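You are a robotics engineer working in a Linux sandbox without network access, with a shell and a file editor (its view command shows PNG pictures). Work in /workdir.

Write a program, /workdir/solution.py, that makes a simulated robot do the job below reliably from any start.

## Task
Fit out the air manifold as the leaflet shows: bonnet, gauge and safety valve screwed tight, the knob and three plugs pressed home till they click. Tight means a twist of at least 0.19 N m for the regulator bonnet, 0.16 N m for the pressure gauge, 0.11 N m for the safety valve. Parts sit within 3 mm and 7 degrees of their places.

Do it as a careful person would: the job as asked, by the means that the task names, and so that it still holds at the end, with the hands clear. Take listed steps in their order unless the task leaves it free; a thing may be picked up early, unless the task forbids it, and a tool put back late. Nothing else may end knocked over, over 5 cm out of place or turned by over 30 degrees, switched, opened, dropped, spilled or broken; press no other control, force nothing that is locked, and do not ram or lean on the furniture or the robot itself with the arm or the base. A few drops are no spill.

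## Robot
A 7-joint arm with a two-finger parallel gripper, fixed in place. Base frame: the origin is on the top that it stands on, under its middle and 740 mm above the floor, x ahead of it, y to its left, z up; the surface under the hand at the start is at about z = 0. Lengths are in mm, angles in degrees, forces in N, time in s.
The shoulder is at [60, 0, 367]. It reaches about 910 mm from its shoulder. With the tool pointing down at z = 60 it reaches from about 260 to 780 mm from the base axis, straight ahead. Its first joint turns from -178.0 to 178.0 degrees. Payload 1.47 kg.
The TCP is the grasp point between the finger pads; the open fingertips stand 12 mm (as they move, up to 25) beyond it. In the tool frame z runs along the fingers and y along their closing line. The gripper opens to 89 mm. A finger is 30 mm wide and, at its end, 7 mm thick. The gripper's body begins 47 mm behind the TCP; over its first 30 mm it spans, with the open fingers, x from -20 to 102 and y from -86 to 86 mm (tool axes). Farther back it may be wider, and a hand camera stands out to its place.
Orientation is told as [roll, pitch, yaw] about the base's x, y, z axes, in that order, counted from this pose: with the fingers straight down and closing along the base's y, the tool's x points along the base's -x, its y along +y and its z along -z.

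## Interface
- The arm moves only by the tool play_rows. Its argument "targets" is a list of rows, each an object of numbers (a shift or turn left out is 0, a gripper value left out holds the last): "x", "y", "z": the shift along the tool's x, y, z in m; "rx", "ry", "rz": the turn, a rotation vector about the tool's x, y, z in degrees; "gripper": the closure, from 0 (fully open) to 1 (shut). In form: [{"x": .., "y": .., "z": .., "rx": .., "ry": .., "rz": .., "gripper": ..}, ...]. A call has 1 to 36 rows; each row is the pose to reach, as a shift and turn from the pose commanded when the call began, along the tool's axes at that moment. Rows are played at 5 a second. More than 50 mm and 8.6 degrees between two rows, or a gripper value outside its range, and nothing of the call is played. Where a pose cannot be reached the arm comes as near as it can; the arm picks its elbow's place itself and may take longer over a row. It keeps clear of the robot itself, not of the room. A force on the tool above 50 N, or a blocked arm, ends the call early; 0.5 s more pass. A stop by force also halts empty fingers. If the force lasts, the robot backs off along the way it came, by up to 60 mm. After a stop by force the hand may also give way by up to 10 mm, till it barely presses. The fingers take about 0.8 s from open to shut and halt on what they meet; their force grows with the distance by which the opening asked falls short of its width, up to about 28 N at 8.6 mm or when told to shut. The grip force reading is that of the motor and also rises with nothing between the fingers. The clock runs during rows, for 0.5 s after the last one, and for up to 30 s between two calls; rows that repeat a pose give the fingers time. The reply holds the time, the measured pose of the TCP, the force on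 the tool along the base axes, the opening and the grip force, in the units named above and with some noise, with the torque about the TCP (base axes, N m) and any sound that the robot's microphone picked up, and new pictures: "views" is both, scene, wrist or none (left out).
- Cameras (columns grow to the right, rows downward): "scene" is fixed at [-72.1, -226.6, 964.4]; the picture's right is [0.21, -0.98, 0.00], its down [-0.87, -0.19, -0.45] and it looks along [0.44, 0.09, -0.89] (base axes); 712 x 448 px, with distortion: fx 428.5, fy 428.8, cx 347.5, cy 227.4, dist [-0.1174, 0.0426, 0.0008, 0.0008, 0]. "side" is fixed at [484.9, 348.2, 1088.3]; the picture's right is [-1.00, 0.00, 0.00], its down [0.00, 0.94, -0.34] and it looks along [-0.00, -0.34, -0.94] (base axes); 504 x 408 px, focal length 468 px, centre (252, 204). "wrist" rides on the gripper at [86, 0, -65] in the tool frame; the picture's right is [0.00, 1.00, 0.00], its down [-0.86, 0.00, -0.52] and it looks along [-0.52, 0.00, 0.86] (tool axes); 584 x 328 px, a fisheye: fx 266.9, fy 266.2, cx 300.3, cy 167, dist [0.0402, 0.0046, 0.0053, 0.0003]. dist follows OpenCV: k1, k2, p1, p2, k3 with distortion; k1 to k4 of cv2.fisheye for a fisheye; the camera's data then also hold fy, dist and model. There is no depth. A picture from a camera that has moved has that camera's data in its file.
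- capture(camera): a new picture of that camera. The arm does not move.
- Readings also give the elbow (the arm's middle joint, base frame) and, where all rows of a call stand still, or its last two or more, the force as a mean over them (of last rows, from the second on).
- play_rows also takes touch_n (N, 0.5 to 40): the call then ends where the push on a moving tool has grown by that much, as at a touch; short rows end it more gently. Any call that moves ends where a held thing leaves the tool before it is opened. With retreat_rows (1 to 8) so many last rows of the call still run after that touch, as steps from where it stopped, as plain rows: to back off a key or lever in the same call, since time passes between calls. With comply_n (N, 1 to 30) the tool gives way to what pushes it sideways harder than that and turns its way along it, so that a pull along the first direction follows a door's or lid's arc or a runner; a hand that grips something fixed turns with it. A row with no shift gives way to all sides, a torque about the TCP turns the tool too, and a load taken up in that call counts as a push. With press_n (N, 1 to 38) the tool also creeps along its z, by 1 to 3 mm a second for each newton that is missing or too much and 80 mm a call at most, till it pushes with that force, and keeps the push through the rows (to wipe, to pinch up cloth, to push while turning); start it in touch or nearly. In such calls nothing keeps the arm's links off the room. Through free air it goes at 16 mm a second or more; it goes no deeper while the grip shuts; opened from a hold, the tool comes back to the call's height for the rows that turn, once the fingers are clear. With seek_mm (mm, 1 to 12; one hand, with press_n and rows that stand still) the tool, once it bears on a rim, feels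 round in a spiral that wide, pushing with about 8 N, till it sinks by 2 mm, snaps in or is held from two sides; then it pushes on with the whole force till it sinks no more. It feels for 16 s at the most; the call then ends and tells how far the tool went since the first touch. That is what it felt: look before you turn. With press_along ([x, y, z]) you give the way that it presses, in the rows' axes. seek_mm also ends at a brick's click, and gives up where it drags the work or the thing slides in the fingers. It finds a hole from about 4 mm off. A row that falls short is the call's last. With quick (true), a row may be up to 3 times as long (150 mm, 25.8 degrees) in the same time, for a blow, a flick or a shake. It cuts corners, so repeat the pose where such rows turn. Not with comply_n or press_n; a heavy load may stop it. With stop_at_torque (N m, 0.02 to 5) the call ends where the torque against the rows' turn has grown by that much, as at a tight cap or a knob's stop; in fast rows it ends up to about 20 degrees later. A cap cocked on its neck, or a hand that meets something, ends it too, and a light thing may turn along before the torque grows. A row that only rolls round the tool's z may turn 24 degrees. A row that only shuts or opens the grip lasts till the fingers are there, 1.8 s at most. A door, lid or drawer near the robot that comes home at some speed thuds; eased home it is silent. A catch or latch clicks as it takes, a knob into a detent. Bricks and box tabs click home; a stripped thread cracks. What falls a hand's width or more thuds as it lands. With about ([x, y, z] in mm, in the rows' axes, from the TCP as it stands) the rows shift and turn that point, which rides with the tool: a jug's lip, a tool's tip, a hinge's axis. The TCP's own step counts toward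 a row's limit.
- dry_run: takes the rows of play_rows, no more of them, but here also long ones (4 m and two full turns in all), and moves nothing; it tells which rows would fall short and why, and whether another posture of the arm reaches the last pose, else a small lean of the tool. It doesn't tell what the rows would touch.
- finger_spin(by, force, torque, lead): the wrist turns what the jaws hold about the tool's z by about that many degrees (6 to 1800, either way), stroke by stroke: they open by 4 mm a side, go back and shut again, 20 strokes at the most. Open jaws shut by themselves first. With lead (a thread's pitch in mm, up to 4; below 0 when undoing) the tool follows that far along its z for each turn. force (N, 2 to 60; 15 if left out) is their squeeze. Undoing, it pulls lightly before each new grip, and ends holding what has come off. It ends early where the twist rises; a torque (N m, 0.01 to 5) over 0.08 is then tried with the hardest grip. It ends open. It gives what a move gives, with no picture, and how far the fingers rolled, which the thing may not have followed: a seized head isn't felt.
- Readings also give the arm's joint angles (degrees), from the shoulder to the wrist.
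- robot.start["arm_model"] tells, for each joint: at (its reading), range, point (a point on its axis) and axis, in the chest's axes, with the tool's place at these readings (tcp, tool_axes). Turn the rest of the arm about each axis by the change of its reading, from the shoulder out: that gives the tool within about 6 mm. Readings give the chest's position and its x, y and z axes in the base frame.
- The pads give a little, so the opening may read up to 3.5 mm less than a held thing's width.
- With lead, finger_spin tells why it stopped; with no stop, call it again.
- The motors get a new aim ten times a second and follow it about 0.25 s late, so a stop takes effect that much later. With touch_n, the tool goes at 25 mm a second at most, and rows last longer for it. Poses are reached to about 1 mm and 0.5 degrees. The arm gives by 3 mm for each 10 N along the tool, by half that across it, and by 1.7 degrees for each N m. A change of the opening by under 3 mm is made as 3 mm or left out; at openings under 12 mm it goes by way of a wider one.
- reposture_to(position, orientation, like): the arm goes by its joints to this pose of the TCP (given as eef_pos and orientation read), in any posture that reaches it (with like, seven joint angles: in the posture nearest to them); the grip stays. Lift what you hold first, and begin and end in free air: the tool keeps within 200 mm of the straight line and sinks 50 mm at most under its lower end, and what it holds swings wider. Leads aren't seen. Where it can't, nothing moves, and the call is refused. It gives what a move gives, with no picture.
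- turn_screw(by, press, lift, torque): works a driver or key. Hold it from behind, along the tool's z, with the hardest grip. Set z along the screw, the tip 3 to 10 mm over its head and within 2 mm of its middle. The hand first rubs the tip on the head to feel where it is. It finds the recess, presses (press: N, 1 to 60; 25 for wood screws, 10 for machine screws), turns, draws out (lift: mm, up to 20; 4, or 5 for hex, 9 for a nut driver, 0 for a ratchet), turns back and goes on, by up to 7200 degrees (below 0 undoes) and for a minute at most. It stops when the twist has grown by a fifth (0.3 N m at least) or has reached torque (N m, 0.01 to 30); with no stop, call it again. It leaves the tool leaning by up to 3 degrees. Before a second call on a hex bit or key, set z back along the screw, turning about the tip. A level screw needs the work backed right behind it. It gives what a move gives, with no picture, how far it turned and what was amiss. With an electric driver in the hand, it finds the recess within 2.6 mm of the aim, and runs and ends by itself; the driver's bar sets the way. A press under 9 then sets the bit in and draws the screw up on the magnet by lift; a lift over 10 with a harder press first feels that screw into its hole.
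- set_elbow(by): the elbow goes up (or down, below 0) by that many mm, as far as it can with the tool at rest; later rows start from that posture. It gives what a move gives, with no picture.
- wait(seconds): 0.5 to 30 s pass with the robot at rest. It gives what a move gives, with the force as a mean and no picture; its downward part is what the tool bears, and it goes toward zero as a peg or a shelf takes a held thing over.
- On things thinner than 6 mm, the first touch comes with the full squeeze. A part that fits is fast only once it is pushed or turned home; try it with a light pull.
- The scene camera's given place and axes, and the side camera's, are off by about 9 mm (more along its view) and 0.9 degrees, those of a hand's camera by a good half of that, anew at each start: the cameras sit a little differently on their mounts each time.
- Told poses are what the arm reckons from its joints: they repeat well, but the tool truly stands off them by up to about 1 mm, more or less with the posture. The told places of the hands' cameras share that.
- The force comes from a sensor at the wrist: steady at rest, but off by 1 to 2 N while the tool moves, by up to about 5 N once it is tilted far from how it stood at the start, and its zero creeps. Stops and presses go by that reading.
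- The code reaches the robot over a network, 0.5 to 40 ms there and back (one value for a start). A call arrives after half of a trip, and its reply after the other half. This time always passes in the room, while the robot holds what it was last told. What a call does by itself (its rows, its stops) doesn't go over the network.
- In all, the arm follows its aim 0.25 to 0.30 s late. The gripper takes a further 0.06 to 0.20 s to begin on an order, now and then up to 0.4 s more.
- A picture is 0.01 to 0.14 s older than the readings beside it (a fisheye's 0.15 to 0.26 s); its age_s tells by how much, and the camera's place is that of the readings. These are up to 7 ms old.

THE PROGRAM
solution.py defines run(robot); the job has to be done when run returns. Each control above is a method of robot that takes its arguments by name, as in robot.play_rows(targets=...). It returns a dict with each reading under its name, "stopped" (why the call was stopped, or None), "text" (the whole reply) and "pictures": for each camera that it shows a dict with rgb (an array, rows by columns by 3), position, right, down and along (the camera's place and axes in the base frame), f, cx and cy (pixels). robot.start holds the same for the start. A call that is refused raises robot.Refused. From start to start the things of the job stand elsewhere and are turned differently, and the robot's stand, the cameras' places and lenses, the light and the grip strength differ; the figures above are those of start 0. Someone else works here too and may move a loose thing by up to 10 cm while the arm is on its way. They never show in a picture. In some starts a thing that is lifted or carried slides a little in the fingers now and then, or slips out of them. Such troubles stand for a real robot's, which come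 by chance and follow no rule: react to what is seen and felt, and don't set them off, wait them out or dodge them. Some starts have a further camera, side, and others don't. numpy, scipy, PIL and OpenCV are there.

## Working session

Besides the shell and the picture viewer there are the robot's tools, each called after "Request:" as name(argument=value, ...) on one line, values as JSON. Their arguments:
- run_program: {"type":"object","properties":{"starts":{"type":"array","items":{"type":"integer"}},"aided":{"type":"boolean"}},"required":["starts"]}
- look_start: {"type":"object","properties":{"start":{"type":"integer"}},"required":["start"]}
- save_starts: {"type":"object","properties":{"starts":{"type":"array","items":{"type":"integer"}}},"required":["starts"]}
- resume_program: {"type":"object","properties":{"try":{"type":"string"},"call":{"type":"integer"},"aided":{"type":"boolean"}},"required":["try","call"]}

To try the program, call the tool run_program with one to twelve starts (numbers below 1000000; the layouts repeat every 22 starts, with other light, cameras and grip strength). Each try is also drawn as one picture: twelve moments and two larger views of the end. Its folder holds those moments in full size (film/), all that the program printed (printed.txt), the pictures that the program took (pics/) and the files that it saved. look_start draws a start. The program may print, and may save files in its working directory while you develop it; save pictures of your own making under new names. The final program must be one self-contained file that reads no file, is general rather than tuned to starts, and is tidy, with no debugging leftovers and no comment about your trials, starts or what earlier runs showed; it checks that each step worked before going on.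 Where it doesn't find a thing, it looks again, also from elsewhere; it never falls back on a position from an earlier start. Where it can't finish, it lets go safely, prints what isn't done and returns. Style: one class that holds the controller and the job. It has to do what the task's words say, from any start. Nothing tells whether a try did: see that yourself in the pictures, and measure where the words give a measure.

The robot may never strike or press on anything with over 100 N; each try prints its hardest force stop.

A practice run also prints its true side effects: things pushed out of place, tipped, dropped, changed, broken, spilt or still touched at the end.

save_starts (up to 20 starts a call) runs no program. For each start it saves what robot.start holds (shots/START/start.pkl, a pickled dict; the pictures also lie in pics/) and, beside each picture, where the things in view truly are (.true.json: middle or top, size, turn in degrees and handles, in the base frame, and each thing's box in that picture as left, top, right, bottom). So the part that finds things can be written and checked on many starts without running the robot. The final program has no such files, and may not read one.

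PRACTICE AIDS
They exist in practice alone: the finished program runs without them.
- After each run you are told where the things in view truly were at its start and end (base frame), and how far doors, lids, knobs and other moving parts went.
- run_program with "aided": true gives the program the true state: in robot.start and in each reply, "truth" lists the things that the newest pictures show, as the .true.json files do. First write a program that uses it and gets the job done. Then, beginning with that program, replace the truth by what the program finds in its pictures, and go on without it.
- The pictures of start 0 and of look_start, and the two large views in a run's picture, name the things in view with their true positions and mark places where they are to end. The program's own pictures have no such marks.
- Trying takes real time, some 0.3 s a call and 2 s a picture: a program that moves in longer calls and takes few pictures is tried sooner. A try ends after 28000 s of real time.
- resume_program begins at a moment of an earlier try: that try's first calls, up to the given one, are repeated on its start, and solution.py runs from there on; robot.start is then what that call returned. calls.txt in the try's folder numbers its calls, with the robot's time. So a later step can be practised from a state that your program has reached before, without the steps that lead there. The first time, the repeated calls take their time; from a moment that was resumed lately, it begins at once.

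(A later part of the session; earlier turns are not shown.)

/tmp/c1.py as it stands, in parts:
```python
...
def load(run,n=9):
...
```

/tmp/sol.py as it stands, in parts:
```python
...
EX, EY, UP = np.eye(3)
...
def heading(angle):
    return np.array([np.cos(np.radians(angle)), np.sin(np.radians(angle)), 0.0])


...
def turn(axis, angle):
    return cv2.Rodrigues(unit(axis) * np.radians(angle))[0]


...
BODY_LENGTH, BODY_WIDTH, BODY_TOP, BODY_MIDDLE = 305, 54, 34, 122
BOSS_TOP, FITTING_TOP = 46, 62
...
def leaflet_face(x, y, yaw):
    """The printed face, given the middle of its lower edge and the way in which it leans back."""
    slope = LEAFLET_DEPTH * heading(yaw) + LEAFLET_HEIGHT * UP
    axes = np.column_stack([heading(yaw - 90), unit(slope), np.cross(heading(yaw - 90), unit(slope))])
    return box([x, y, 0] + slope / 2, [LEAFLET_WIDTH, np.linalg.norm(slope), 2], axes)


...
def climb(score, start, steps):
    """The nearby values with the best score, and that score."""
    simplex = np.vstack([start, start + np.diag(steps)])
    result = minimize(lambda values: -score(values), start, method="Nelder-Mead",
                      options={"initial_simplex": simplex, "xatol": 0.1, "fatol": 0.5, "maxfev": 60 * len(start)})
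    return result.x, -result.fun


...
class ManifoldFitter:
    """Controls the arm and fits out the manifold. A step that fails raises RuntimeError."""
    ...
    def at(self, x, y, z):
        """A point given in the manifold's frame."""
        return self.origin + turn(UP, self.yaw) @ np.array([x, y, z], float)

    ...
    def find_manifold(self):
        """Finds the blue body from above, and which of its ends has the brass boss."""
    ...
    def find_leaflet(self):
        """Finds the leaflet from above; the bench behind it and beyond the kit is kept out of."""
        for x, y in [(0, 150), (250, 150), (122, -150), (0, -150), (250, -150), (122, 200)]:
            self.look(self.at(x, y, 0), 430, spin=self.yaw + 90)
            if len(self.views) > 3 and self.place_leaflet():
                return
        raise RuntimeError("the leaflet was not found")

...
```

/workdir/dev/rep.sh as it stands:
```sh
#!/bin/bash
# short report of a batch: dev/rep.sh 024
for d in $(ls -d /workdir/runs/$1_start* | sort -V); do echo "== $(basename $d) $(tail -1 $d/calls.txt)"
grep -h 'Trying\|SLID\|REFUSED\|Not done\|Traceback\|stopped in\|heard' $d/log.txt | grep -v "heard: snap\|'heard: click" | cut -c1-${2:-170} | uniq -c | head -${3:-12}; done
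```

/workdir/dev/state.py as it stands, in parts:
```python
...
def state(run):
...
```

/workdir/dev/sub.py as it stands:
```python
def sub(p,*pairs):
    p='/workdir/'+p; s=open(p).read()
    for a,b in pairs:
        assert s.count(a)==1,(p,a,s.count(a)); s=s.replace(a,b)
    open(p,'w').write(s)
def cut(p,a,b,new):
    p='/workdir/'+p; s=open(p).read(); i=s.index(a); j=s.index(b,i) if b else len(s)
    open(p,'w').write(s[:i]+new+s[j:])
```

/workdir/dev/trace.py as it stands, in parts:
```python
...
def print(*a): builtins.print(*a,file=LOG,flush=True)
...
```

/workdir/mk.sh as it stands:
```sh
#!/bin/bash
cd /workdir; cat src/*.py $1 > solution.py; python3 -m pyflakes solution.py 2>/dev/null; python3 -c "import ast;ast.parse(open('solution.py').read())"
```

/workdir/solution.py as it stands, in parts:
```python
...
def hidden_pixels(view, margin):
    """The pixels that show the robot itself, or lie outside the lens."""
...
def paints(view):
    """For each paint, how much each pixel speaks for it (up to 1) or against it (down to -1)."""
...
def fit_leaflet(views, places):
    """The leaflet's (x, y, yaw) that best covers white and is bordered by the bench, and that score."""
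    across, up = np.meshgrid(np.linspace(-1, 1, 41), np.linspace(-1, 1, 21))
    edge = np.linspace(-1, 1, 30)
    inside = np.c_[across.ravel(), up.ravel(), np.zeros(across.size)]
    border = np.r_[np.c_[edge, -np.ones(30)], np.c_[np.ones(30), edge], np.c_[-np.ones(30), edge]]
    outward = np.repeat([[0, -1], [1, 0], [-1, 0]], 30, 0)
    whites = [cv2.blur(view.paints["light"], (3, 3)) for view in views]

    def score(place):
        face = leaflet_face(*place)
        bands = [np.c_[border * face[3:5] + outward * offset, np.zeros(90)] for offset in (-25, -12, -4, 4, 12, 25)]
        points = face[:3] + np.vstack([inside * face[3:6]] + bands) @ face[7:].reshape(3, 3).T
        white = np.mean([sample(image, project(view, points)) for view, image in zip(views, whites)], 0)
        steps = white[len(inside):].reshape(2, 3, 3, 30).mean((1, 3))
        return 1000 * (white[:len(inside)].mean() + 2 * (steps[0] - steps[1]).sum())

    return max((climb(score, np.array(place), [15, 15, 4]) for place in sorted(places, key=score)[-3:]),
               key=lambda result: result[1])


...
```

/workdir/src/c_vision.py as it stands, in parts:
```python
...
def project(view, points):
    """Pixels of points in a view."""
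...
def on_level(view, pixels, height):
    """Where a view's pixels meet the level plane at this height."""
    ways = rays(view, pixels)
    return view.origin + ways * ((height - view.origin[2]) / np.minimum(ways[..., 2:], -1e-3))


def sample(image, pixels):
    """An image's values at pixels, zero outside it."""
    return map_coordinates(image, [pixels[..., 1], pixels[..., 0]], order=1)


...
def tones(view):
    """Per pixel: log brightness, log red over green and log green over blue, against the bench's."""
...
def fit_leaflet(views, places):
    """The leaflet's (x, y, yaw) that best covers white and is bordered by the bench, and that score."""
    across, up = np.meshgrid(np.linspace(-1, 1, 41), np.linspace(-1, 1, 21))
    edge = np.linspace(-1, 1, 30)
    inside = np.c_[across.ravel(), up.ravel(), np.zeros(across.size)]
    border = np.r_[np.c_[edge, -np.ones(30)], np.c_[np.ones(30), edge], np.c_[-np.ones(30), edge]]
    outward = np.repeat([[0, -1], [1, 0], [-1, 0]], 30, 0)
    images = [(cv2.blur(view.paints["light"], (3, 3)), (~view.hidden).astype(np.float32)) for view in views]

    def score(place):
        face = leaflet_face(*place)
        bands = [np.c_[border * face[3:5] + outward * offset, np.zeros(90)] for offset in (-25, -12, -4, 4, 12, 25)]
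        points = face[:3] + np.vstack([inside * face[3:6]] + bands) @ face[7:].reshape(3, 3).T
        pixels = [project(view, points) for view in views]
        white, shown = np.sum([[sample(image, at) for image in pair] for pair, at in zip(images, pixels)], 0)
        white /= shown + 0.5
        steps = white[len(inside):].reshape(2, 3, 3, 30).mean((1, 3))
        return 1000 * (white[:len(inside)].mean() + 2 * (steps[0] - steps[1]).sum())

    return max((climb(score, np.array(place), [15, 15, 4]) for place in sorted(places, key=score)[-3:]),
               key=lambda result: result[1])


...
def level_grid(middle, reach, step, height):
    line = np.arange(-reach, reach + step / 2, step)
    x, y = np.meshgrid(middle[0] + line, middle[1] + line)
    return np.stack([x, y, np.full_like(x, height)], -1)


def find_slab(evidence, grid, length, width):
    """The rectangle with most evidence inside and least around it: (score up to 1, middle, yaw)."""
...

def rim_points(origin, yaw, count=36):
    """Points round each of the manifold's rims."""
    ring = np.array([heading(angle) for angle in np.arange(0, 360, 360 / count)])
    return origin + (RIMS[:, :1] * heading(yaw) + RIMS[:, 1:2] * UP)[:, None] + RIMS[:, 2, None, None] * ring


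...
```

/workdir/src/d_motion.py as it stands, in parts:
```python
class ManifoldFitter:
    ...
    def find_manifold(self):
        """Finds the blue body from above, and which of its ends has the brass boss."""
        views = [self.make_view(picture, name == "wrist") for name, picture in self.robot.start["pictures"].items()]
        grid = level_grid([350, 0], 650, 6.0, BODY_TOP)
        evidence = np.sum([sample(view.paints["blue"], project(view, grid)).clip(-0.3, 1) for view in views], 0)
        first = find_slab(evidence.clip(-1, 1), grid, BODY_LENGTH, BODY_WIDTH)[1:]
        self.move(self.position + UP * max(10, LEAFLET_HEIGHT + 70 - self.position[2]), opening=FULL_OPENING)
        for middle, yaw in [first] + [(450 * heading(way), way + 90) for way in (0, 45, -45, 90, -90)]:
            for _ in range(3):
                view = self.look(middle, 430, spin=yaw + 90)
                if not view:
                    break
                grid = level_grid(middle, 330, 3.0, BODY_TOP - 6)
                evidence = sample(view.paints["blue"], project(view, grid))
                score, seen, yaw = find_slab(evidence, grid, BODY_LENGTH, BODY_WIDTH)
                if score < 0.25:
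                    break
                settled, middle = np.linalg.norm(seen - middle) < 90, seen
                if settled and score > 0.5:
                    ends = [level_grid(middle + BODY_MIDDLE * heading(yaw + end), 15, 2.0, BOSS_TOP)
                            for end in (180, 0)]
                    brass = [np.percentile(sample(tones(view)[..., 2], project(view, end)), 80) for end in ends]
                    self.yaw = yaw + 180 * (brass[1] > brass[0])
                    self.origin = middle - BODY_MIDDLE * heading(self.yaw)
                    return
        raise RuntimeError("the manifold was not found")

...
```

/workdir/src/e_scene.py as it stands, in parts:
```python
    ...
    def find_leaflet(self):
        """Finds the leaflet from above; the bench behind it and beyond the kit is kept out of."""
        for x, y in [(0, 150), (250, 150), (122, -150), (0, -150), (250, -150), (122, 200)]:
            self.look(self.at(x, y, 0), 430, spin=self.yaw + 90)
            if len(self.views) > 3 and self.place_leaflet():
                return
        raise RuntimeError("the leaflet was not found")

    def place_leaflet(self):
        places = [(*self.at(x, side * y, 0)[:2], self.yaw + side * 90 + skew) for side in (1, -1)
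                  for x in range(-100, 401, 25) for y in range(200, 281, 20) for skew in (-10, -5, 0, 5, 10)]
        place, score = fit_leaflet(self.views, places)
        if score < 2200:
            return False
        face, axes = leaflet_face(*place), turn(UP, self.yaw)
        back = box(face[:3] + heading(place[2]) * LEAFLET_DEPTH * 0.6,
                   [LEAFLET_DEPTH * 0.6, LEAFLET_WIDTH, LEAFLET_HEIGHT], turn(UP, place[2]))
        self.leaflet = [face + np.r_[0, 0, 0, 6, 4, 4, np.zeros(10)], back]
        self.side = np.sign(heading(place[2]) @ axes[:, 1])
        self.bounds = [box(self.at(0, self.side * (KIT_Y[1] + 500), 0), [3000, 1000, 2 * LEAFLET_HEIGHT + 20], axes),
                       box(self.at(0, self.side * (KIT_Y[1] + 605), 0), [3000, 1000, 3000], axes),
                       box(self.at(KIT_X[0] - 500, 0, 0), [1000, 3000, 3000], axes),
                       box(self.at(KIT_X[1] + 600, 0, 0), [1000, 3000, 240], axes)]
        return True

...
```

Request:
run_program(starts=[1006], aided=true)

```text
start 1006: the program ran to its end; ended at 16 s after 13 calls; force stops 0; side effects: none; picture: runs/041_start1006/film.png
truly, at the start (base frame, mm): valve poppet middle [723.0, 328.0, 18.0], turned 87.0 degrees; nylon piston middle [561.0, 565.0, 13.0], turned -109.0 degrees; coil spring middle [560.0, 398.0, 14.0], turned -106.0 degrees; spring seat middle [340.0, 166.0, 9.0], turned 76.0 degrees; regulator bonnet middle [280.0, 431.0, 21.0], turned 28.0 degrees; regulator knob middle [437.0, 279.0, 10.0], turned -63.0 degrees; pressure gauge middle [453.0, 540.0, 21.0], turned 132.0 degrees; safety valve middle [390.0, 365.0, 11.0], turned 38.0 degrees; blanking plug middle [361.0, 212.0, 9.0], turned 6.0 degrees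; blanking plug middle [229.0, 99.0, 9.0], turned -120.0 degrees; blanking plug middle [361.0, 9.0, 9.0], turned 122.0 degrees; plug block middle [389.0, 134.0, 12.0], turned -135.0 degrees
truly, at the end (base frame, mm): valve poppet middle [723.0, 328.0, 18.0], turned 87.0 degrees; nylon piston middle [561.0, 565.0, 13.0], turned -109.0 degrees; coil spring middle [560.0, 398.0, 14.0], turned -106.0 degrees; spring seat middle [340.0, 166.0, 9.0], turned 76.0 degrees; regulator bonnet middle [280.0, 431.0, 21.0], turned 28.0 degrees; regulator knob middle [437.0, 279.0, 10.0], turned -63.0 degrees; pressure gauge middle [453.0, 540.0, 21.0], turned 132.0 degrees; safety valve middle [390.0, 365.0, 11.0], turned 38.0 degrees; blanking plug middle [361.0, 212.0, 9.0], turned 6.0 degrees; blanking plug middle [229.0, 99.0, 9.0], turned -120.0 degrees; blanking plug middle [361.0, 9.0, 9.0], turned 122.0 degrees; leaflet middle [637.0, 53.0, 133.0], turned -140.0 degrees; plug block middle [389.0, 134.0, 12.0], turned -135.0 degrees; drilled block middle [587.0, 332.0, 9.0], turned -135.0 degrees
 calls 13 t 15.5 cpu 4 MB 156
```

```bash
cd /workdir; d=$(ls -d runs/*start1006 | tail -1); echo $d; cut -c1-200 $d/log.txt | head; cat > /tmp/c4.py <<E
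import sys,pickle; sys.path.insert(0,'/workdir/dev')
from fake import *
v=Record(**pickle.load(open('$d/views.pkl','rb'))); print(v.joints,v.origin)
v.hidden=hidden_pixels(v,22); v.paints=paints(v)
cv2.imwrite('/tmp/o.png',np.hstack([v.rgb,np.dstack([((v.paints['blue']+1)*127).astype(np.uint8)]*3)])[...,::-1])
E
python3 /tmp/c4.py; cp /tmp/sol_040.py solution.py
```

```text
runs/041_start1006
slab (0.43796268105506897, array([366., 292.,   0.]), np.float64(44.0))
slab (0.6990522742271423, array([381., 301.,   0.]), np.float64(44.0))
#0-4 t5 find_manifold() -> None
origin [293.2 216.3   0. ] 44.0
#4-13 t16 find_leaflet() -> None
[  25.6   -1.3   -2.2  120.3   29.9   75.2 -122.2] [365.09 292.65 429.54]
```

View /tmp/o.png

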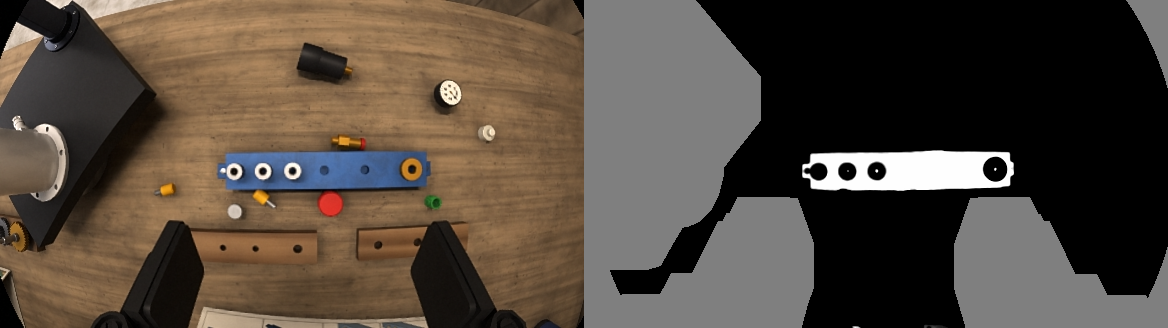

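```bash
cd /workdir; python3 - <<'E'
import sys; sys.path.insert(0,'dev')
from sub import *
sub('src/c_vision.py',
('''def rim_points(origin, yaw, count=36):''','''def find_boss(view, middle, yaw):
    """The spot near either end of the body that best shows brass ringed with blue."""
    grid = level_grid(middle, 200, 2.0, BOSS_TOP)
    pixels, radii = project(view, grid), np.linalg.norm(level_grid([0, 0], 26, 2.0, 0), axis=-1)
    scores = np.zeros(grid.shape[:2])
    for image, inner, outer in [(2 * tones(view)[..., 2].clip(0, 0.5), 7, 16), (view.paints["blue"].clip(0), 18, 25)]:
        ring = (inner < radii) & (radii < outer)
        scores += cv2.filter2D(sample(image, pixels), -1, ring / ring.sum())
    x, y, _ = np.moveaxis(np.abs((grid - middle) @ turn(UP, yaw)), -1, 0)
    scores[(np.abs(x - BODY_MIDDLE) > 45) | (y > 15)] = 0
    return grid.reshape(-1, 3)[scores.argmax()] * [1, 1, 0], scores.max()


def rim_points(origin, yaw, count=36):'''),
('''    """The spot near either end of the body that best shows brass ringed with blue."""''','''    """The spot near either end of the body that best shows brass ringed with blue, and its score up to 2."""'''))
E
cat > /tmp/c5.py <<'E'
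import sys,glob,pickle; sys.path.insert(0,'/workdir/dev'); sys.path.insert(0,'/tmp')
from c1 import *
from multiprocessing import Pool
def one(d):
    try:
        st=pickle.load(open(d+'/state.pkl','rb')); n=int([l for l in open(d+'/log.txt') if 'find_manifold() ->' in l][0].split()[0].split('-')[1])
        o=open(d+'/views.pkl','rb')
        while True:
            v=Record(**pickle.load(o))
            if v.call>=n: break
    except Exception: return None
    if '1006' in d: st=dict(origin=np.array([484.5,399,0]),yaw=-135.)
    v.hidden=hidden_pixels(v,22); v.paints=paints(v); m=on_level(v,v.centre,0)
    grid=level_grid(m,330,3.0,BODY_TOP-6); score,m,yaw=find_slab(sample(v.paints['blue'],project(v,grid)),grid,BODY_LENGTH,BODY_WIDTH)
    b,s=find_boss(v,m,yaw); yaw+=180*((b-m)@heading(yaw)>0); R=turn(UP,st['yaw'])
    other=find_boss(v,m+(m-b)*2,yaw)[1] if 0 else 0
    return [*((m-st['origin'])@R-[122,0,0])[:2],*((b-st['origin'])@R)[:2],(yaw-st['yaw']+180)%360-180,s,score]
D=sorted(glob.glob('runs/02[2-9]_*')+glob.glob('runs/03[0-4]_*')+glob.glob('runs/041_*'))
with Pool(2) as p: R=np.array([r for r in p.map(one,D) if r])
print(len(R)); print('slab dx dy | boss dx dy | yaw | boss score | slab score'); print(np.percentile(R,[0,5,50,95,100],axis=0)); print(R[-1])
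E
time python3 /tmp/c5.py
```

```text
47
slab dx dy | boss dx dy | yaw | boss score | slab score
[[-12.06  -8.92  -6.47  -8.63  -1.18   1.6    0.67]
 [ -8.71  -6.54  -3.89  -7.12  -1.08   1.69   0.68]
 [ -2.15  -1.02   2.53  -1.19  -0.08   1.76   0.72]
 [  5.02   7.47   7.73   6.53   1.07   1.8    0.75]
 [ 21.43  11.05  11.31   9.69   1.18   1.84   0.76]]
[21.43 -4.43 -6.47 -4.43 -1.    1.73  0.69]
real	0m15.255s
user	0m25.984s
sys	0m0.420s
```

```bash
cd /workdir; python3 - <<'E'
import sys; sys.path.insert(0,'dev')
from sub import *
cut('src/d_motion.py','                if settled and score > 0.5:','        raise RuntimeError("the manifold was not found")','''                boss, likeness = find_boss(view, middle, yaw)
                if settled and score > 0.5 and likeness > 1.2:
                    self.origin, self.yaw = boss, yaw + 180 * ((boss - middle) @ heading(yaw) > 0)
                    return
''')
sub('src/c_vision.py',
('''    images = [(cv2.blur(view.paints["light"], (3, 3)), (~view.hidden).astype(np.float32)) for view in views]
''','''    whites = [cv2.blur(view.paints["light"], (3, 3)) for view in views]
'''),
('''        pixels = [project(view, points) for view in views]
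        white, shown = np.sum([[sample(image, at) for image in pair] for pair, at in zip(images, pixels)], 0)
        white /= shown + 0.5
''','''        white = np.mean([sample(image, project(view, points)) for view, image in zip(views, whites)], 0)
'''))
E
python3 /tmp/c2.py | sed 's/.*| \([47]:\)/\1/' | tr '\n' ';'
```

```text
7: true 1620 err 5 false 398;4: true 2547 err 0 false 547;4: true 2706 err 0 false 1391;4: true 2978 err 0 false 678;4: true 2590 err 0 false 1277;4: true 2495 err 0 false 1350;4: true 2653 err 0 false 1060;4: true 2913 err 0 false 475;4: true 2958 err 0 false 997;4: true 4799 err 0 false 740;4: true 2519 err 1 false 1944;4: true 2402 err 0 false 2074;4: true 4933 err 0 false 641;4: true 2586 err 0 false 289;4: true 3415 err 0 false 1018;4: true 2992 err 0 false 443;4: true 2710 err 1 false 899;4: true 2540 err 0 false 651;4: true 5254 err 0 false 615;4: true 2656 err 0 false 420;4: true 2930 err 0 false 616;4: true 2646 err 1 false 464;4: true 4599 err 0 false 1070;
```

```bash
cd /workdir; cat > /tmp/c6.py <<'E'
import sys,glob,pickle; sys.path.insert(0,'/workdir/dev'); sys.path.insert(0,'/tmp')
from c1 import *
from multiprocessing import Pool
def fit(views, places):
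    across, up = np.meshgrid(np.linspace(-1, 1, 41), np.linspace(-1, 1, 21))
    edge = np.linspace(-1, 1, 30)
    inside = np.c_[across.ravel(), up.ravel(), np.zeros(across.size)]
    border = np.r_[np.c_[edge, -np.ones(30)], np.c_[np.ones(30), edge], np.c_[-np.ones(30), edge]]
    outward = np.repeat([[0, -1], [1, 0], [-1, 0]], 30, 0)
    images = [(cv2.blur(view.paints["light"], (3, 3)), (~view.hidden).astype(np.float32)) for view in views]
    def parts(place):
        face = leaflet_face(*place)
        bands = [np.c_[border * face[3:5] + outward * offset, np.zeros(90)] for offset in (-25, -12, -4, 4, 12, 25)]
        points = face[:3] + np.vstack([inside * face[3:6]] + bands) @ face[7:].reshape(3, 3).T
        pixels = [project(view, points) for view in views]
        white, shown = np.sum([[sample(image, at) for image in pair] for pair, at in zip(images, pixels)], 0)
        white /= shown + 0.5
        steps = white[len(inside):].reshape(2, 3, 3, 30).mean((1, 3))
        return np.r_[white[:len(inside)].mean(), steps[0]-steps[1]]
    score=lambda p: 1000*parts(p)@[1,2,2,2]
    p,s=max((climb(score, np.array(place), [15, 15, 4]) for place in sorted(places, key=score)[-3:]),key=lambda r:r[1])
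    return parts(p)
def one(d):
    f=ManifoldFitter.__new__(ManifoldFitter)
    try:
        vars(f).update(pickle.load(open(d+'/state.pkl','rb')))
        n=int([l for l in open(d+'/log.txt') if 'find_leaflet() ->' in l][0].split()[0].split('-')[1])
        V=[]; o=open(d+'/views.pkl','rb')
        while True:
            v=Record(**pickle.load(o))
            if v.call>n: break
            v.hidden=hidden_pixels(v,22); v.paints=paints(v); V.append(v)
    except Exception: return None
    return np.concatenate([fit(V,[(*f.at(x,side*y,0)[:2],f.yaw+side*90+skew) for x in range(-100,401,25) for y in range(200,281,20) for skew in (-10,-5,0,5,10)]) for side in (1,-1)])
D=sorted(glob.glob('runs/02[2-9]_*')+glob.glob('runs/03[0-4]_*'))
with Pool(2) as p: R=np.array([r for r in p.map(one,D) if r is not None])
print(len(R)); print(np.percentile(R,[0,5,50,95,100],axis=0))
for n,A in (('true',R[:,:4]),('false',R[:,4:])): print(n,'min edge',np.percentile(A[:,1:].min(1),[0,5,50,95,100]),'mid edge',np.percentile(np.median(A[:,1:],1),[0,5,50,95,100]),'total',np.percentile(A@[1,2,2,2],[0,5,50,95,100]))
E
time python3 /tmp/c6.py
```

```text
46
[[ 0.17  1.26  0.18  0.07 -0.24  0.09 -0.01 -0.03]
 [ 0.19  1.33  0.33  0.13 -0.07  0.22  0.   -0.01]
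 [ 0.24  1.43  0.6   0.38  0.09  0.97  0.18  0.04]
 [ 0.42  1.6   0.79  0.7   0.24  1.43  0.34  0.19]
 [ 0.45  1.63  0.83  0.72  0.25  1.53  0.36  0.2 ]]
true min edge [0.07 0.13 0.35 0.63 0.69] mid edge [0.33 0.43 0.65 0.79 0.83] total [4.21 4.25 4.99 6.17 6.43]
false min edge [-0.03 -0.01  0.02  0.14  0.16] mid edge [0.08 0.09 0.18 0.27 0.29] total [0.43 0.95 2.38 3.4  3.54]
real	0m45.564s
user	1m24.304s
sys	0m0.341s
```

```bash
cd /workdir; python3 - <<'E'
import sys; sys.path.insert(0,'dev')
from sub import *
sub('src/c_vision.py',
('''    whites = [cv2.blur(view.paints["light"], (3, 3)) for view in views]
''','''    images = [(cv2.blur(view.paints["light"], (3, 3)), (~view.hidden).astype(np.float32)) for view in views]
'''),
('''        white = np.mean([sample(image, project(view, points)) for view, image in zip(views, whites)], 0)
''','''        pixels = [project(view, points) for view in views]
        white, shown = np.sum([[sample(image, at) for image in pair] for pair, at in zip(images, pixels)], 0)
        white /= shown + 0.5
'''))
sub('src/e_scene.py',
('''        for x, y in [(0, 150), (250, 150), (122, -150), (0, -150), (250, -150), (122, 200)]:
''','''        for x, y in [(0, 150), (250, 150), (122, -150), (-60, 220), (300, 220), (-60, -220), (300, -220)]:
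'''),('if score < 2200:','if score < 4000:'))
E
./mk.sh dev/trace.py; echo "LIMIT=3000" >> solution.py
```

```text
(no output)
```

Request:
run_program(starts=[1006,1009,1011,1007,1002], aided=true)

```text
start 1006: the program ran to its end; ended at 1389 s after 979 calls; force stops 0; side effects: none; picture: runs/042_start1006/film.png
truly, at the start (base frame, mm): valve poppet middle [723.0, 328.0, 18.0], turned 87.0 degrees; nylon piston middle [561.0, 565.0, 13.0], turned -109.0 degrees; coil spring middle [560.0, 398.0, 14.0], turned -106.0 degrees; spring seat middle [340.0, 166.0, 9.0], turned 76.0 degrees; regulator bonnet middle [280.0, 431.0, 21.0], turned 28.0 degrees; regulator knob middle [437.0, 279.0, 10.0], turned -63.0 degrees; pressure gauge middle [453.0, 540.0, 21.0], turned 132.0 degrees; safety valve middle [390.0, 365.0, 11.0], turned 38.0 degrees; blanking plug middle [361.0, 212.0, 9.0], turned 6.0 degrees; blanking plug middle [229.0, 99.0, 9.0], turned -120.0 degrees; blanking plug middle [361.0, 9.0, 9.0], turned 122.0 degrees; plug block middle [389.0, 134.0, 12.0], turned -135.0 degrees
truly, at the end (base frame, mm): valve poppet middle [485.0, 399.0, 40.0], turned -108.0 degrees; nylon piston middle [484.0, 400.0, 59.0], turned 11.0 degrees; coil spring middle [484.0, 400.0, 76.0], turned 105.0 degrees; spring seat middle [485.0, 400.0, 90.0], turned 31.0 degrees; regulator bonnet middle [484.0, 400.0, 76.0], turned 80.0 degrees; regulator knob middle [484.0, 400.0, 115.0], turned -3.0 degrees; pressure gauge middle [435.0, 350.0, 45.0], turned 154.0 degrees; safety valve middle [392.0, 308.0, 50.0], turned -59.0 degrees; blanking plug middle [361.0, 276.0, 65.0], turned -56.0 degrees; blanking plug middle [332.0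, 248.0, 65.0], turned -65.0 degrees; blanking plug middle [304.0, 219.0, 65.0], turned -30.0 degrees; plug block middle [389.0, 134.0, 12.0], turned -135.0 degrees; drilled block middle [587.0, 332.0, 9.0], turned -135.0 degrees; leaflet middle [637.0, 53.0, 133.0], turned -140.0 degrees
Done: the manifold is fitted out.
 calls 977 t 1388.6 cpu 116 MB 338

start 1009: the program ran to its end; ended at 1297 s after 899 calls; force stops 0; side effects: none; picture: runs/042_start1009/film.png
truly, at the start (base frame, mm): valve poppet middle [513.0, 479.0, 18.0], turned 176.0 degrees; nylon piston middle [540.0, 558.0, 13.0], turned 111.0 degrees; coil spring middle [736.0, 369.0, 14.0], turned -164.0 degrees; spring seat middle [753.0, 422.0, 9.0], turned 29.0 degrees; regulator bonnet middle [396.0, 495.0, 21.0], turned 153.0 degrees; regulator knob middle [335.0, 387.0, 10.0], turned -95.0 degrees; pressure gauge middle [457.0, 380.0, 21.0], turned -98.0 degrees; safety valve middle [479.0, 147.0, 11.0], turned -151.0 degrees; blanking plug middle [308.0, -30.0, 9.0], turned -96.0 degrees; blanking plug middle [492.0, 222.0, 9.0], turned -53.0 degrees; blanking plug middle [344.0, 312.0, 9.0], turned 153.0 degrees; plug block middle [384.0, 112.0, 12.0], turned -133.0 degrees; drilled block middle [622.0, 297.0, 9.0], turned -135.0 degrees
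truly, at the end (base frame, mm): valve poppet middle [520.0, 364.0, 40.0], turned 176.0 degrees; nylon piston middle [520.0, 364.0, 59.0], turned -39.0 degrees; coil spring middle [520.0, 364.0, 76.0], turned 165.0 degrees; spring seat middle [520.0, 364.0, 90.0], turned -79.0 degrees; regulator bonnet middle [520.0, 364.0, 76.0], turned 173.0 degrees; regulator knob middle [520.0, 364.0, 115.0], turned 100.0 degrees; pressure gauge middle [470.0, 315.0, 45.0], turned 151.0 degrees; safety valve middle [428.0, 272.0, 50.0], turned -21.0 degrees; blanking plug middle [340.0, 184.0, 65.0], turned -45.0 degrees; blanking plug middle [368.0, 212.0, 65.0], turned 85.0 degrees; blanking plug middle [396.0, 241.0, 66.0], turned -76.0 degrees; plug block middle [384.0, 112.0, 12.0], turned -133.0 degrees; drilled block middle [622.0, 297.0, 9.0], turned -135.0 degrees; leaflet middle [710.0, 98.0, 133.0], turned -133.0 degrees
Done: the manifold is fitted out.
 calls 899 t 1297.0 cpu 95 MB 338

start 1011: the program ran to its end; ended at 1373 s after 920 calls; force stops 0; side effects: none; picture: runs/042_start1011/film.png
truly, at the start (base frame, mm): valve poppet middle [268.0, 255.0, 18.0], turned 56.0 degrees; nylon piston middle [749.0, 343.0, 13.0], turned -155.0 degrees; coil spring middle [591.0, 344.0, 14.0], turned -172.0 degrees; spring seat middle [522.0, 296.0, 9.0], turned -122.0 degrees; regulator bonnet middle [217.0, 287.0, 21.0], turned -147.0 degrees; regulator knob middle [250.0, 197.0, 10.0], turned 12.0 degrees; pressure gauge middle [369.0, 361.0, 21.0], turned 176.0 degrees; safety valve middle [618.0, 246.0, 11.0], turned 102.0 degrees; blanking plug middle [439.0, 192.0, 9.0], turned -172.0 degrees; blanking plug middle [303.0,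 84.0, 9.0], turned -160.0 degrees; blanking plug middle [405.0, 33.0, 27.0], turned 122.0 degrees; drilled block middle [516.0, 191.0, 9.0], turned -135.0 degrees
truly, at the end (base frame, mm): valve poppet middle [414.0, 258.0, 40.0], turned -4.0 degrees; nylon piston middle [414.0, 258.0, 59.0], turned 115.0 degrees; coil spring middle [415.0, 259.0, 76.0], turned 69.0 degrees; spring seat middle [415.0, 259.0, 90.0], turned 103.0 degrees; regulator bonnet middle [414.0, 258.0, 76.0], turned -56.0 degrees; regulator knob middle [414.0, 258.0, 115.0], turned -18.0 degrees; pressure gauge middle [364.0, 209.0, 45.0], turned 93.0 degrees; safety valve middle [322.0, 166.0, 50.0], turned -46.0 degrees; blanking plug middle [290.0, 134.0, 65.0], turned 120.0 degrees; blanking plug middle [262.0, 106.0, 65.0], turned -96.0 degrees; blanking plug middle [233.0, 78.0, 66.0], turned -133.0 degrees; plug block middle [341.0, -27.0, 12.0], turned -138.0 degrees; drilled block middle [516.0, 191.0, 9.0], turned -135.0 degrees; leaflet middle [594.0, -44.0, 133.0], turned -142.0 degrees
Done: the manifold is fitted out.
 calls 918 t 1372.6 cpu 130 MB 338

start 1007: the program ran to its end; ended at 1204 s after 841 calls; force stops 0; side effects: none; picture: runs/042_start1007/film.png
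truly, at the start (base frame, mm): valve poppet middle [264.0, 235.0, 18.0], turned 98.0 degrees; nylon piston middle [345.0, 603.0, 13.0], turned -32.0 degrees; coil spring middle [126.0, 413.0, 14.0], turned 91.0 degrees; spring seat middle [237.0, 567.0, 9.0], turned -52.0 degrees; regulator bonnet middle [225.0, 761.0, 21.0], turned 135.0 degrees; regulator knob middle [154.0, -73.0, 10.0], turned -132.0 degrees; pressure gauge middle [265.0, 396.0, 21.0], turned -166.0 degrees; safety valve middle [268.0, 52.0, 11.0], turned -96.0 degrees; blanking plug middle [322.0, -44.0, 9.0], turned -121.0 degrees; blanking plug middle [137.0, 232.0, 9.0], turned -129.0 degrees; blanking plug middle [391.0, 161.0, 9.0], turned -18.0 degrees; leaflet middle [545.0, 348.0, 133.0], turned -86.0 degrees; plug block middle [330.0, 170.0, 12.0], turned -90.0 degrees; drilled block middle [330.0, 450.0, 9.0], turned -90.0 degrees
truly, at the end (base frame, mm): valve poppet middle [210.0, 425.0, 40.0], turned 113.0 degrees; nylon piston middle [210.0, 425.0, 59.0], turned -51.0 degrees; coil spring middle [210.0, 425.0, 76.0], turned 32.0 degrees; spring seat middle [210.0, 426.0, 90.0], turned -52.0 degrees; regulator bonnet middle [210.0, 425.0, 76.0], turned 127.0 degrees; regulator knob middle [210.0, 425.0, 115.0], turned 178.0 degrees; pressure gauge middle [210.0, 355.0, 45.0], turned -54.0 degrees; safety valve middle [210.0, 295.0, 50.0], turned 171.0 degrees; blanking plug middle [210.0, 210.0, 65.0], turned -60.0 degrees; blanking plug middle [210.0, 170.0, 65.0], turned 48.0 degrees; blanking plug middle [210.0, 250.0, 65.0], turned 94.0 degrees; plug block middle [330.0, 170.0, 12.0], turned -90.0 degrees; drilled block middle [330.0, 450.0, 9.0], turned -90.0 degrees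; leaflet middle [545.0, 348.0, 133.0], turned -86.0 degrees
Done: the manifold is fitted out.
 calls 839 t 1204.3 cpu 80 MB 338

start 1002: the program ran to its end; ended at 1393 s after 965 calls; force stops 0; side effects: none; picture: runs/042_start1002/film.png
truly, at the start (base frame, mm): valve poppet middle [446.0, 413.0, 18.0], turned 71.0 degrees; nylon piston middle [687.0, 488.0, 13.0], turned -41.0 degrees; coil spring middle [788.0, 342.0, 14.0], turned 136.0 degrees; spring seat middle [362.0, 421.0, 9.0], turned 64.0 degrees; regulator bonnet middle [402.0, 500.0, 21.0], turned -85.0 degrees; regulator knob middle [175.0, 32.0, 10.0], turned -57.0 degrees; pressure gauge middle [608.0, 219.0, 21.0], turned -154.0 degrees; safety valve middle [441.0, 49.0, 11.0], turned -151.0 degrees; blanking plug middle [400.0, 383.0, 9.0], turned 136.0 degrees; blanking plug middle [276.0, 91.0, 9.0], turned 171.0 degrees; blanking plug middle [550.0, 308.0, 9.0], turned -21.0 degrees; plug block middle [444.0, 109.0, 12.0], turned -140.0 degrees; leaflet middle [701.0, 59.0, 133.0], turned -138.0 degrees; drilled block middle [617.0, 279.0, 9.0], turned -136.0 degrees
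truly, at the end (base frame, mm): valve poppet middle [519.0, 364.0, 40.0], turned -79.0 degrees; nylon piston middle [520.0, 364.0, 59.0], turned -161.0 degrees; coil spring middle [519.0, 364.0, 76.0], turned 17.0 degrees; spring seat middle [520.0, 364.0, 90.0], turned -10.0 degrees; regulator bonnet middle [520.0, 364.0, 76.0], turned 128.0 degrees; regulator knob middle [520.0, 364.0, 115.0], turned -57.0 degrees; pressure gauge middle [470.0, 315.0, 45.0], turned -146.0 degrees; safety valve middle [428.0, 272.0, 50.0], turned -61.0 degrees; blanking plug middle [396.0, 240.0, 65.0], turned -67.0 degrees; blanking plug middle [368.0, 212.0, 65.0], turned -44.0 degrees; blanking plug middle [340.0, 184.0, 65.0], turned 90.0 degrees; plug block middle [444.0, 109.0, 12.0], turned -140.0 degrees; drilled block middle [617.0, 279.0, 9.0], turned -136.0 degrees; leaflet middle [701.0, 59.0, 133.0], turned -138.0 degrees
Done: the manifold is fitted out.
 calls 965 t 1393.1 cpu 102 MB 337
```

```bash
cd /workdir; dev/rep.sh 042 200 25
```

```text
== 042_start1002 965 1393.1 s play_rows
      1 Trying again: the fingers closed on 0.0 mm, which is not the seat.
      1     SLID w 18.0 TRUE [396.0, 242.0, 120.0] d[-0.1 -2.2 -0.5] tilt 2 expect tilt 0 tool [1.3 1.6 0.8]
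== 042_start1006 977 1388.6 s play_rows
      3 Trying again: no grip fits the plug.
      1     SLID w 17.6 TRUE [366.0, 204.0, 69.0] d[-5.7  7.9  0.2] tilt 89 expect tilt 90 tool [-9.7 -0.9  0.1]
      1     SLID w 17.6 TRUE [235.0, 405.0, 69.0] d[-6.1  8.4  0.1] tilt 89 expect tilt 90 tool [-10.3  -1.    0. ]
      2    REFUSED reposture_to it found no way there; nothing moved
== 042_start1007 839 1204.3 s play_rows
      2    REFUSED reposture_to it found no way there; nothing moved
== 042_start1009 899 1297.0 s play_rows
      1    #271 play_rows stopped in row 4: the held thing left the tool; the commanded pose is now the measured one [] [-0.3, -1.0, 0.9]
      1 #266 t393 put_down(<at [462.8  70.   35. ] q[ 21  24   0 130 -41  46 145] op38 c56>) RAISED RuntimeError('stopped in row 4: the held thing left the tool; the commanded pose is now the measured one')
      1 #248 t393 bring(seat 0) RAISED RuntimeError('stopped in row 4: the held thing left the tool; the commanded pose is now the measured one')
      1 Trying again: stopped in row 4: the held thing left the tool; the commanded pose is now the measured one.
== 042_start1011 918 1372.6 s play_rows
      2    REFUSED reposture_to it found no way there; nothing moved
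      2 Trying again: no grip fits the plug.
```

```bash
cd /workdir; for s in 1006 1011; do echo == $s; grep -n "plug" runs/042_start$s/log.txt | grep -v "touch_top\|secure\|press(\|bring(" | cut -c1-250 | sed 's/^[0-9]*://' | head -26; done
```

```text
== 1006
#61 t77 plan(<plug [359.1 213.5   9. ] ax[-99 -14   0] m0.78> [303.8 218.9  -0.7] 100) RAISED RuntimeError('no grip fits the plug')
#61-61 t77 hemmed_in(<plug [360.9 211.8   9. ] ax[-99 -14   0] m0.78> [359.1 213.5   9. ] 10) -> True
TRUE [361.0, 212.0, 9.0] d[-0.5  0.3  0. ] tilt 90 #61-68 t93 inspect(<plug [360.9 211.8   9. ] ax[-99 -14   0] m0.78>) -> <plug [360.5 212.3   9. ] ax[-100  -10    0] m0.80>
#68 t93 plan(<plug [360.5 212.3   9. ] ax[-100  -10    0] m0.80> None 100) RAISED RuntimeError('no grip fits the plug')
Trying again: no grip fits the plug.
TRUE [361.0, 212.0, 9.0] d[-0.9  0.2  0. ] tilt 90 #68-76 t106 inspect(<plug [360.5 212.3   9. ] ax[-100  -10    0] m0.80>) -> <plug [360.1 212.2   9. ] ax[-99 -10   0] m0.78>
#76 t106 plan(<plug [360.1 212.2   9. ] ax[-99 -10   0] m0.78> None 100) RAISED RuntimeError('no grip fits the plug')
Trying again: no grip fits the plug.
TRUE [361.0, 212.0, 9.0] d[-1.   0.1  0. ] tilt 90 #76-84 t119 inspect(<plug [360.1 212.2   9. ] ax[-99 -10   0] m0.78>) -> <plug [360.  212.1   9. ] ax[-99 -11   0] m0.80>
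#84 t119 plan(<plug [360.  212.1   9. ] ax[-99 -11   0] m0.80> None 100) RAISED RuntimeError('no grip fits the plug')
Trying again: no grip fits the plug.
TRUE [361.0, 212.0, 9.0] d[-0.6  0.   0. ] tilt 90 #793-801 t1137 inspect(<plug [360.  212.1   9. ] ax[-99 -11   0] m0.80>) -> <plug [360.4 212.    9. ] ax[-99 -11   0] m0.81>
#801-801 t1137 plan(<plug [360.4 212.    9. ] ax[-99 -11   0] m0.81> [360.3 275.5  -0.7] 100) -> (<grip slNone w40.0 c66 tipH20> <at [360.6 209.6  25.9] q[ 35  14   0 150   0  16 -96] op49.0 c54> <at [229.5 410.8  25.9] q[ 68  23   0 134   0  23 
TRUE [235.0, 405.0, 9.0] d[-1.1  0.2  0. ] tilt 90 #822-829 t1176 inspect(<plug [229.3 413.2   9. ] ax[-99 -11   0] m1.00>) -> <plug [233.9 405.2   9. ] ax[-65  76   0] m0.89>
#829-829 t1176 plan(<plug [233.9 405.2   9. ] ax[-65  76   0] m0.89> [360.3 275.5  -0.7] 200) -> (<grip sl50 w18 c20 tipH22> <at [222.  419.1  30.8] q[ 82  39   0 107 -31  67 -27] op32 c9> <final [375.7 260.1  88.1] q[  18   26    0  124   48   6
TRUE [229.0, 99.0, 9.0] d[0.2 0.4 0. ] tilt 90 #865-871 t1234 inspect(<plug [229.3  99.3   9. ] ax[51 86  0] m0.85>) -> <plug [229.2  99.4   9. ] ax[50 87  0] m0.83>
#871-871 t1234 plan(<plug [229.2  99.4   9. ] ax[50 87  0] m0.83> [332.1 247.2  -0.7] 100) -> (<grip sl90 w18 c4 tipH32> <at [235.4 110.2  27. ] q[-10 -10  60 178  49  11 -59] op32 c116> <at [223. 424.  27.] q[ 69  24   0 132   0  24 -51] op32 c1
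TRUE [227.0, 412.0, 9.0] d[-0.2 -0.4  0. ] tilt 90 #892-898 t1272 inspect(<plug [229.3 413.2   9. ] ax[-50  87   0] m1.00>) -> <plug [226.8 411.6   9. ] ax[-48  88   0] m0.86>
#898-898 t1272 plan(<plug [226.8 411.6   9. ] ax[-48  88   0] m0.86> [332.1 247.2  -0.7] 200) -> (<grip sl50 w18 c20 tipH22> <at [218.  427.7  30.8] q[ 81  43   0  98 -24  73 -23] op32 c6> <final [347.5 231.8  88.1] q[  16   22    0  131   47   6
TRUE [361.0, 9.0, 9.0] d[-0.6 -0.1  0. ] tilt 90 #932-940 t1332 inspect(<plug [359.7   8.3   9. ] ax[-75 -66   0] m0.85>) -> <plug [360.4   8.9   9. ] ax[-76 -66   0] m0.80>
#940-940 t1332 plan(<plug [360.4   8.9   9. ] ax[-76 -66   0] m0.80> [303.8 218.9  -0.7] 100) -> (<grip sl-50 w18 c20 tipH22> <at [346.6  -3.1  30.8] q[-47  33   0 168 -65 -45 -30] op32 c57> <final [322.7 208.   88.1] q[ 17  23   0 129  36  71  2
== 1011
#59-59 t72 plan(<plug [437.3 193.5   9. ] ax[99 13  0] m0.86> [233.4  77.9  -0.3] 100) -> (<grip sl-50 w18 c20 tipH22> <at [455.4 195.8  30.8] q[  21   46    0   92    9   81 -170] op23 c104> <final [252.2  67.1  88.5] q[ -3  11   0 147  22  70  10
#59-59 t72 hemmed_in(<plug [439.1 191.7   9. ] ax[99 13  0] m0.86> [437.3 193.5   9. ] 10) -> False
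#59-59 t72 plan(<plug [301.5  87.8   9. ] ax[93 36  0] m0.91> [233.4  77.9  -0.3] 100) -> (<grip slNone w42.0 c58 tipH22> <at [306.1  83.9  25.6] q[  19    1    0  171    0    9 -113] op51.0 c93> <at [263.2 424.1  25.7] q[ 64  26   0 128   0  26 -6
#59-59 t72 hemmed_in(<plug [303.2  86.    9. ] ax[93 36  0] m0.91> [301.5  87.8   9. ] 10) -> True
TRUE [303.0, 84.0, 9.0] d[-0.1  0.6  0. ] tilt 90 #59-65 t92 inspect(<plug [303.2  86.    9. ] ax[93 36  0] m0.91>) -> <plug [302.9  84.6   9. ] ax[94 33  0] m0.79>
#65-65 t92 plan(<plug [302.9  84.6   9. ] ax[94 33  0] m0.79> None 100) -> (<grip sl80 w18 c52 tipH47> <at [333.1  95.3  29.2] q[ 19   7   0 157   0  26   0] op23 c40> <at [226.4 427.9  29.2] q[ 70  23   0 133 -25  22 -87] op32 c39>)
TRUE [439.0, 192.0, 9.0] d[-0.   0.1  0. ] tilt 90 #720-728 t1079 inspect(<plug [439.2 192.1   9. ] ax[99 12  0] m0.85>) -> <plug [439.  192.1   9. ] ax[99 13  0] m0.84>
#728-728 t1079 plan(<plug [439.  192.1   9. ] ax[99 13  0] m0.84> [290.  134.5  -0.3] 100) -> (<grip sl-50 w18 c19 tipH20> <at [455.1 194.2  30.8] q[  21   46    0   92    9   81 -171] op23 c112> <final [279.1 153.3  86.5] q[ 64  10   0 150 -45  
TRUE [257.0, 425.0, 9.0] d[-0.  -0.2  0. ] tilt 90 #762-768 t1140 inspect(<plug [257.2 425.2   9. ] ax[-100   -1    0] m0.87>) -> <plug [257.  424.8   9. ] ax[-100   -1    0] m0.78>
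#768-768 t1140 plan(<plug [257.  424.8   9. ] ax[-100   -1    0] m0.78> [261.7 106.2  -0.3] 100) -> (<grip sl-50 w18 c20 tipH22> <at [238.7 424.6  30.8] q[ 80  27   0 130 -73  41 144] op32 c14> <final [267.3  85.2  88.5] q[-15   1   0 162  51  59
TRUE [405.0, 33.0, 27.0] d[-1.1 -0.6 -1.5] tilt 0 #818-830 t1229 inspect(<plug [418.6  14.4   9. ] ax[-58  82   0] m0.77>) -> <plug [403.9  32.4  25.5] ax[  0   0 100] m0.55>
#830 t1229 plan(<plug [403.9  32.4  25.5] ax[  0   0 100] m0.55> [233.4  77.9  -0.3] 100) RAISED RuntimeError('no grip fits the plug')
Trying again: no grip fits the plug.
TRUE [405.0, 33.0, 27.0] d[-0.1 -0.4 -0.6] tilt 0 #830-836 t1248 inspect(<plug [403.9  32.4  25.5] ax[  0   0 100] m0.55>) -> <plug [404.9  32.6  26.4] ax[  0   0 100] m0.88>
#836 t1248 plan(<plug [404.9  32.6  26.4] ax[  0   0 100] m0.88> [233.4  77.9  -0.3] 100) RAISED RuntimeError('no grip fits the plug')
Trying again: no grip fits the plug.
TRUE [405.0, 33.0, 27.0] d[-0.2 -0.8 -0.1] tilt 0 #858-864 t1293 inspect(<plug [404.9  32.6  26.4] ax[  0   0 100] m0.88>) -> <plug [404.8  32.2  26.9] ax[  0   0 100] m0.87>
#864-864 t1293 plan(<plug [404.8  32.2  26.9] ax[  0   0 100] m0.87> [233.4  77.9  -0.3] 100) -> (<grip sl-20 w18 c9 tipH24> <at [404.8  29.4  55. ] q[ -2   7   0 151  43  30  49] op32 c35> <final [236.1  78.7  98.3] q[ 22 -17   0 167   3  50   4
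```

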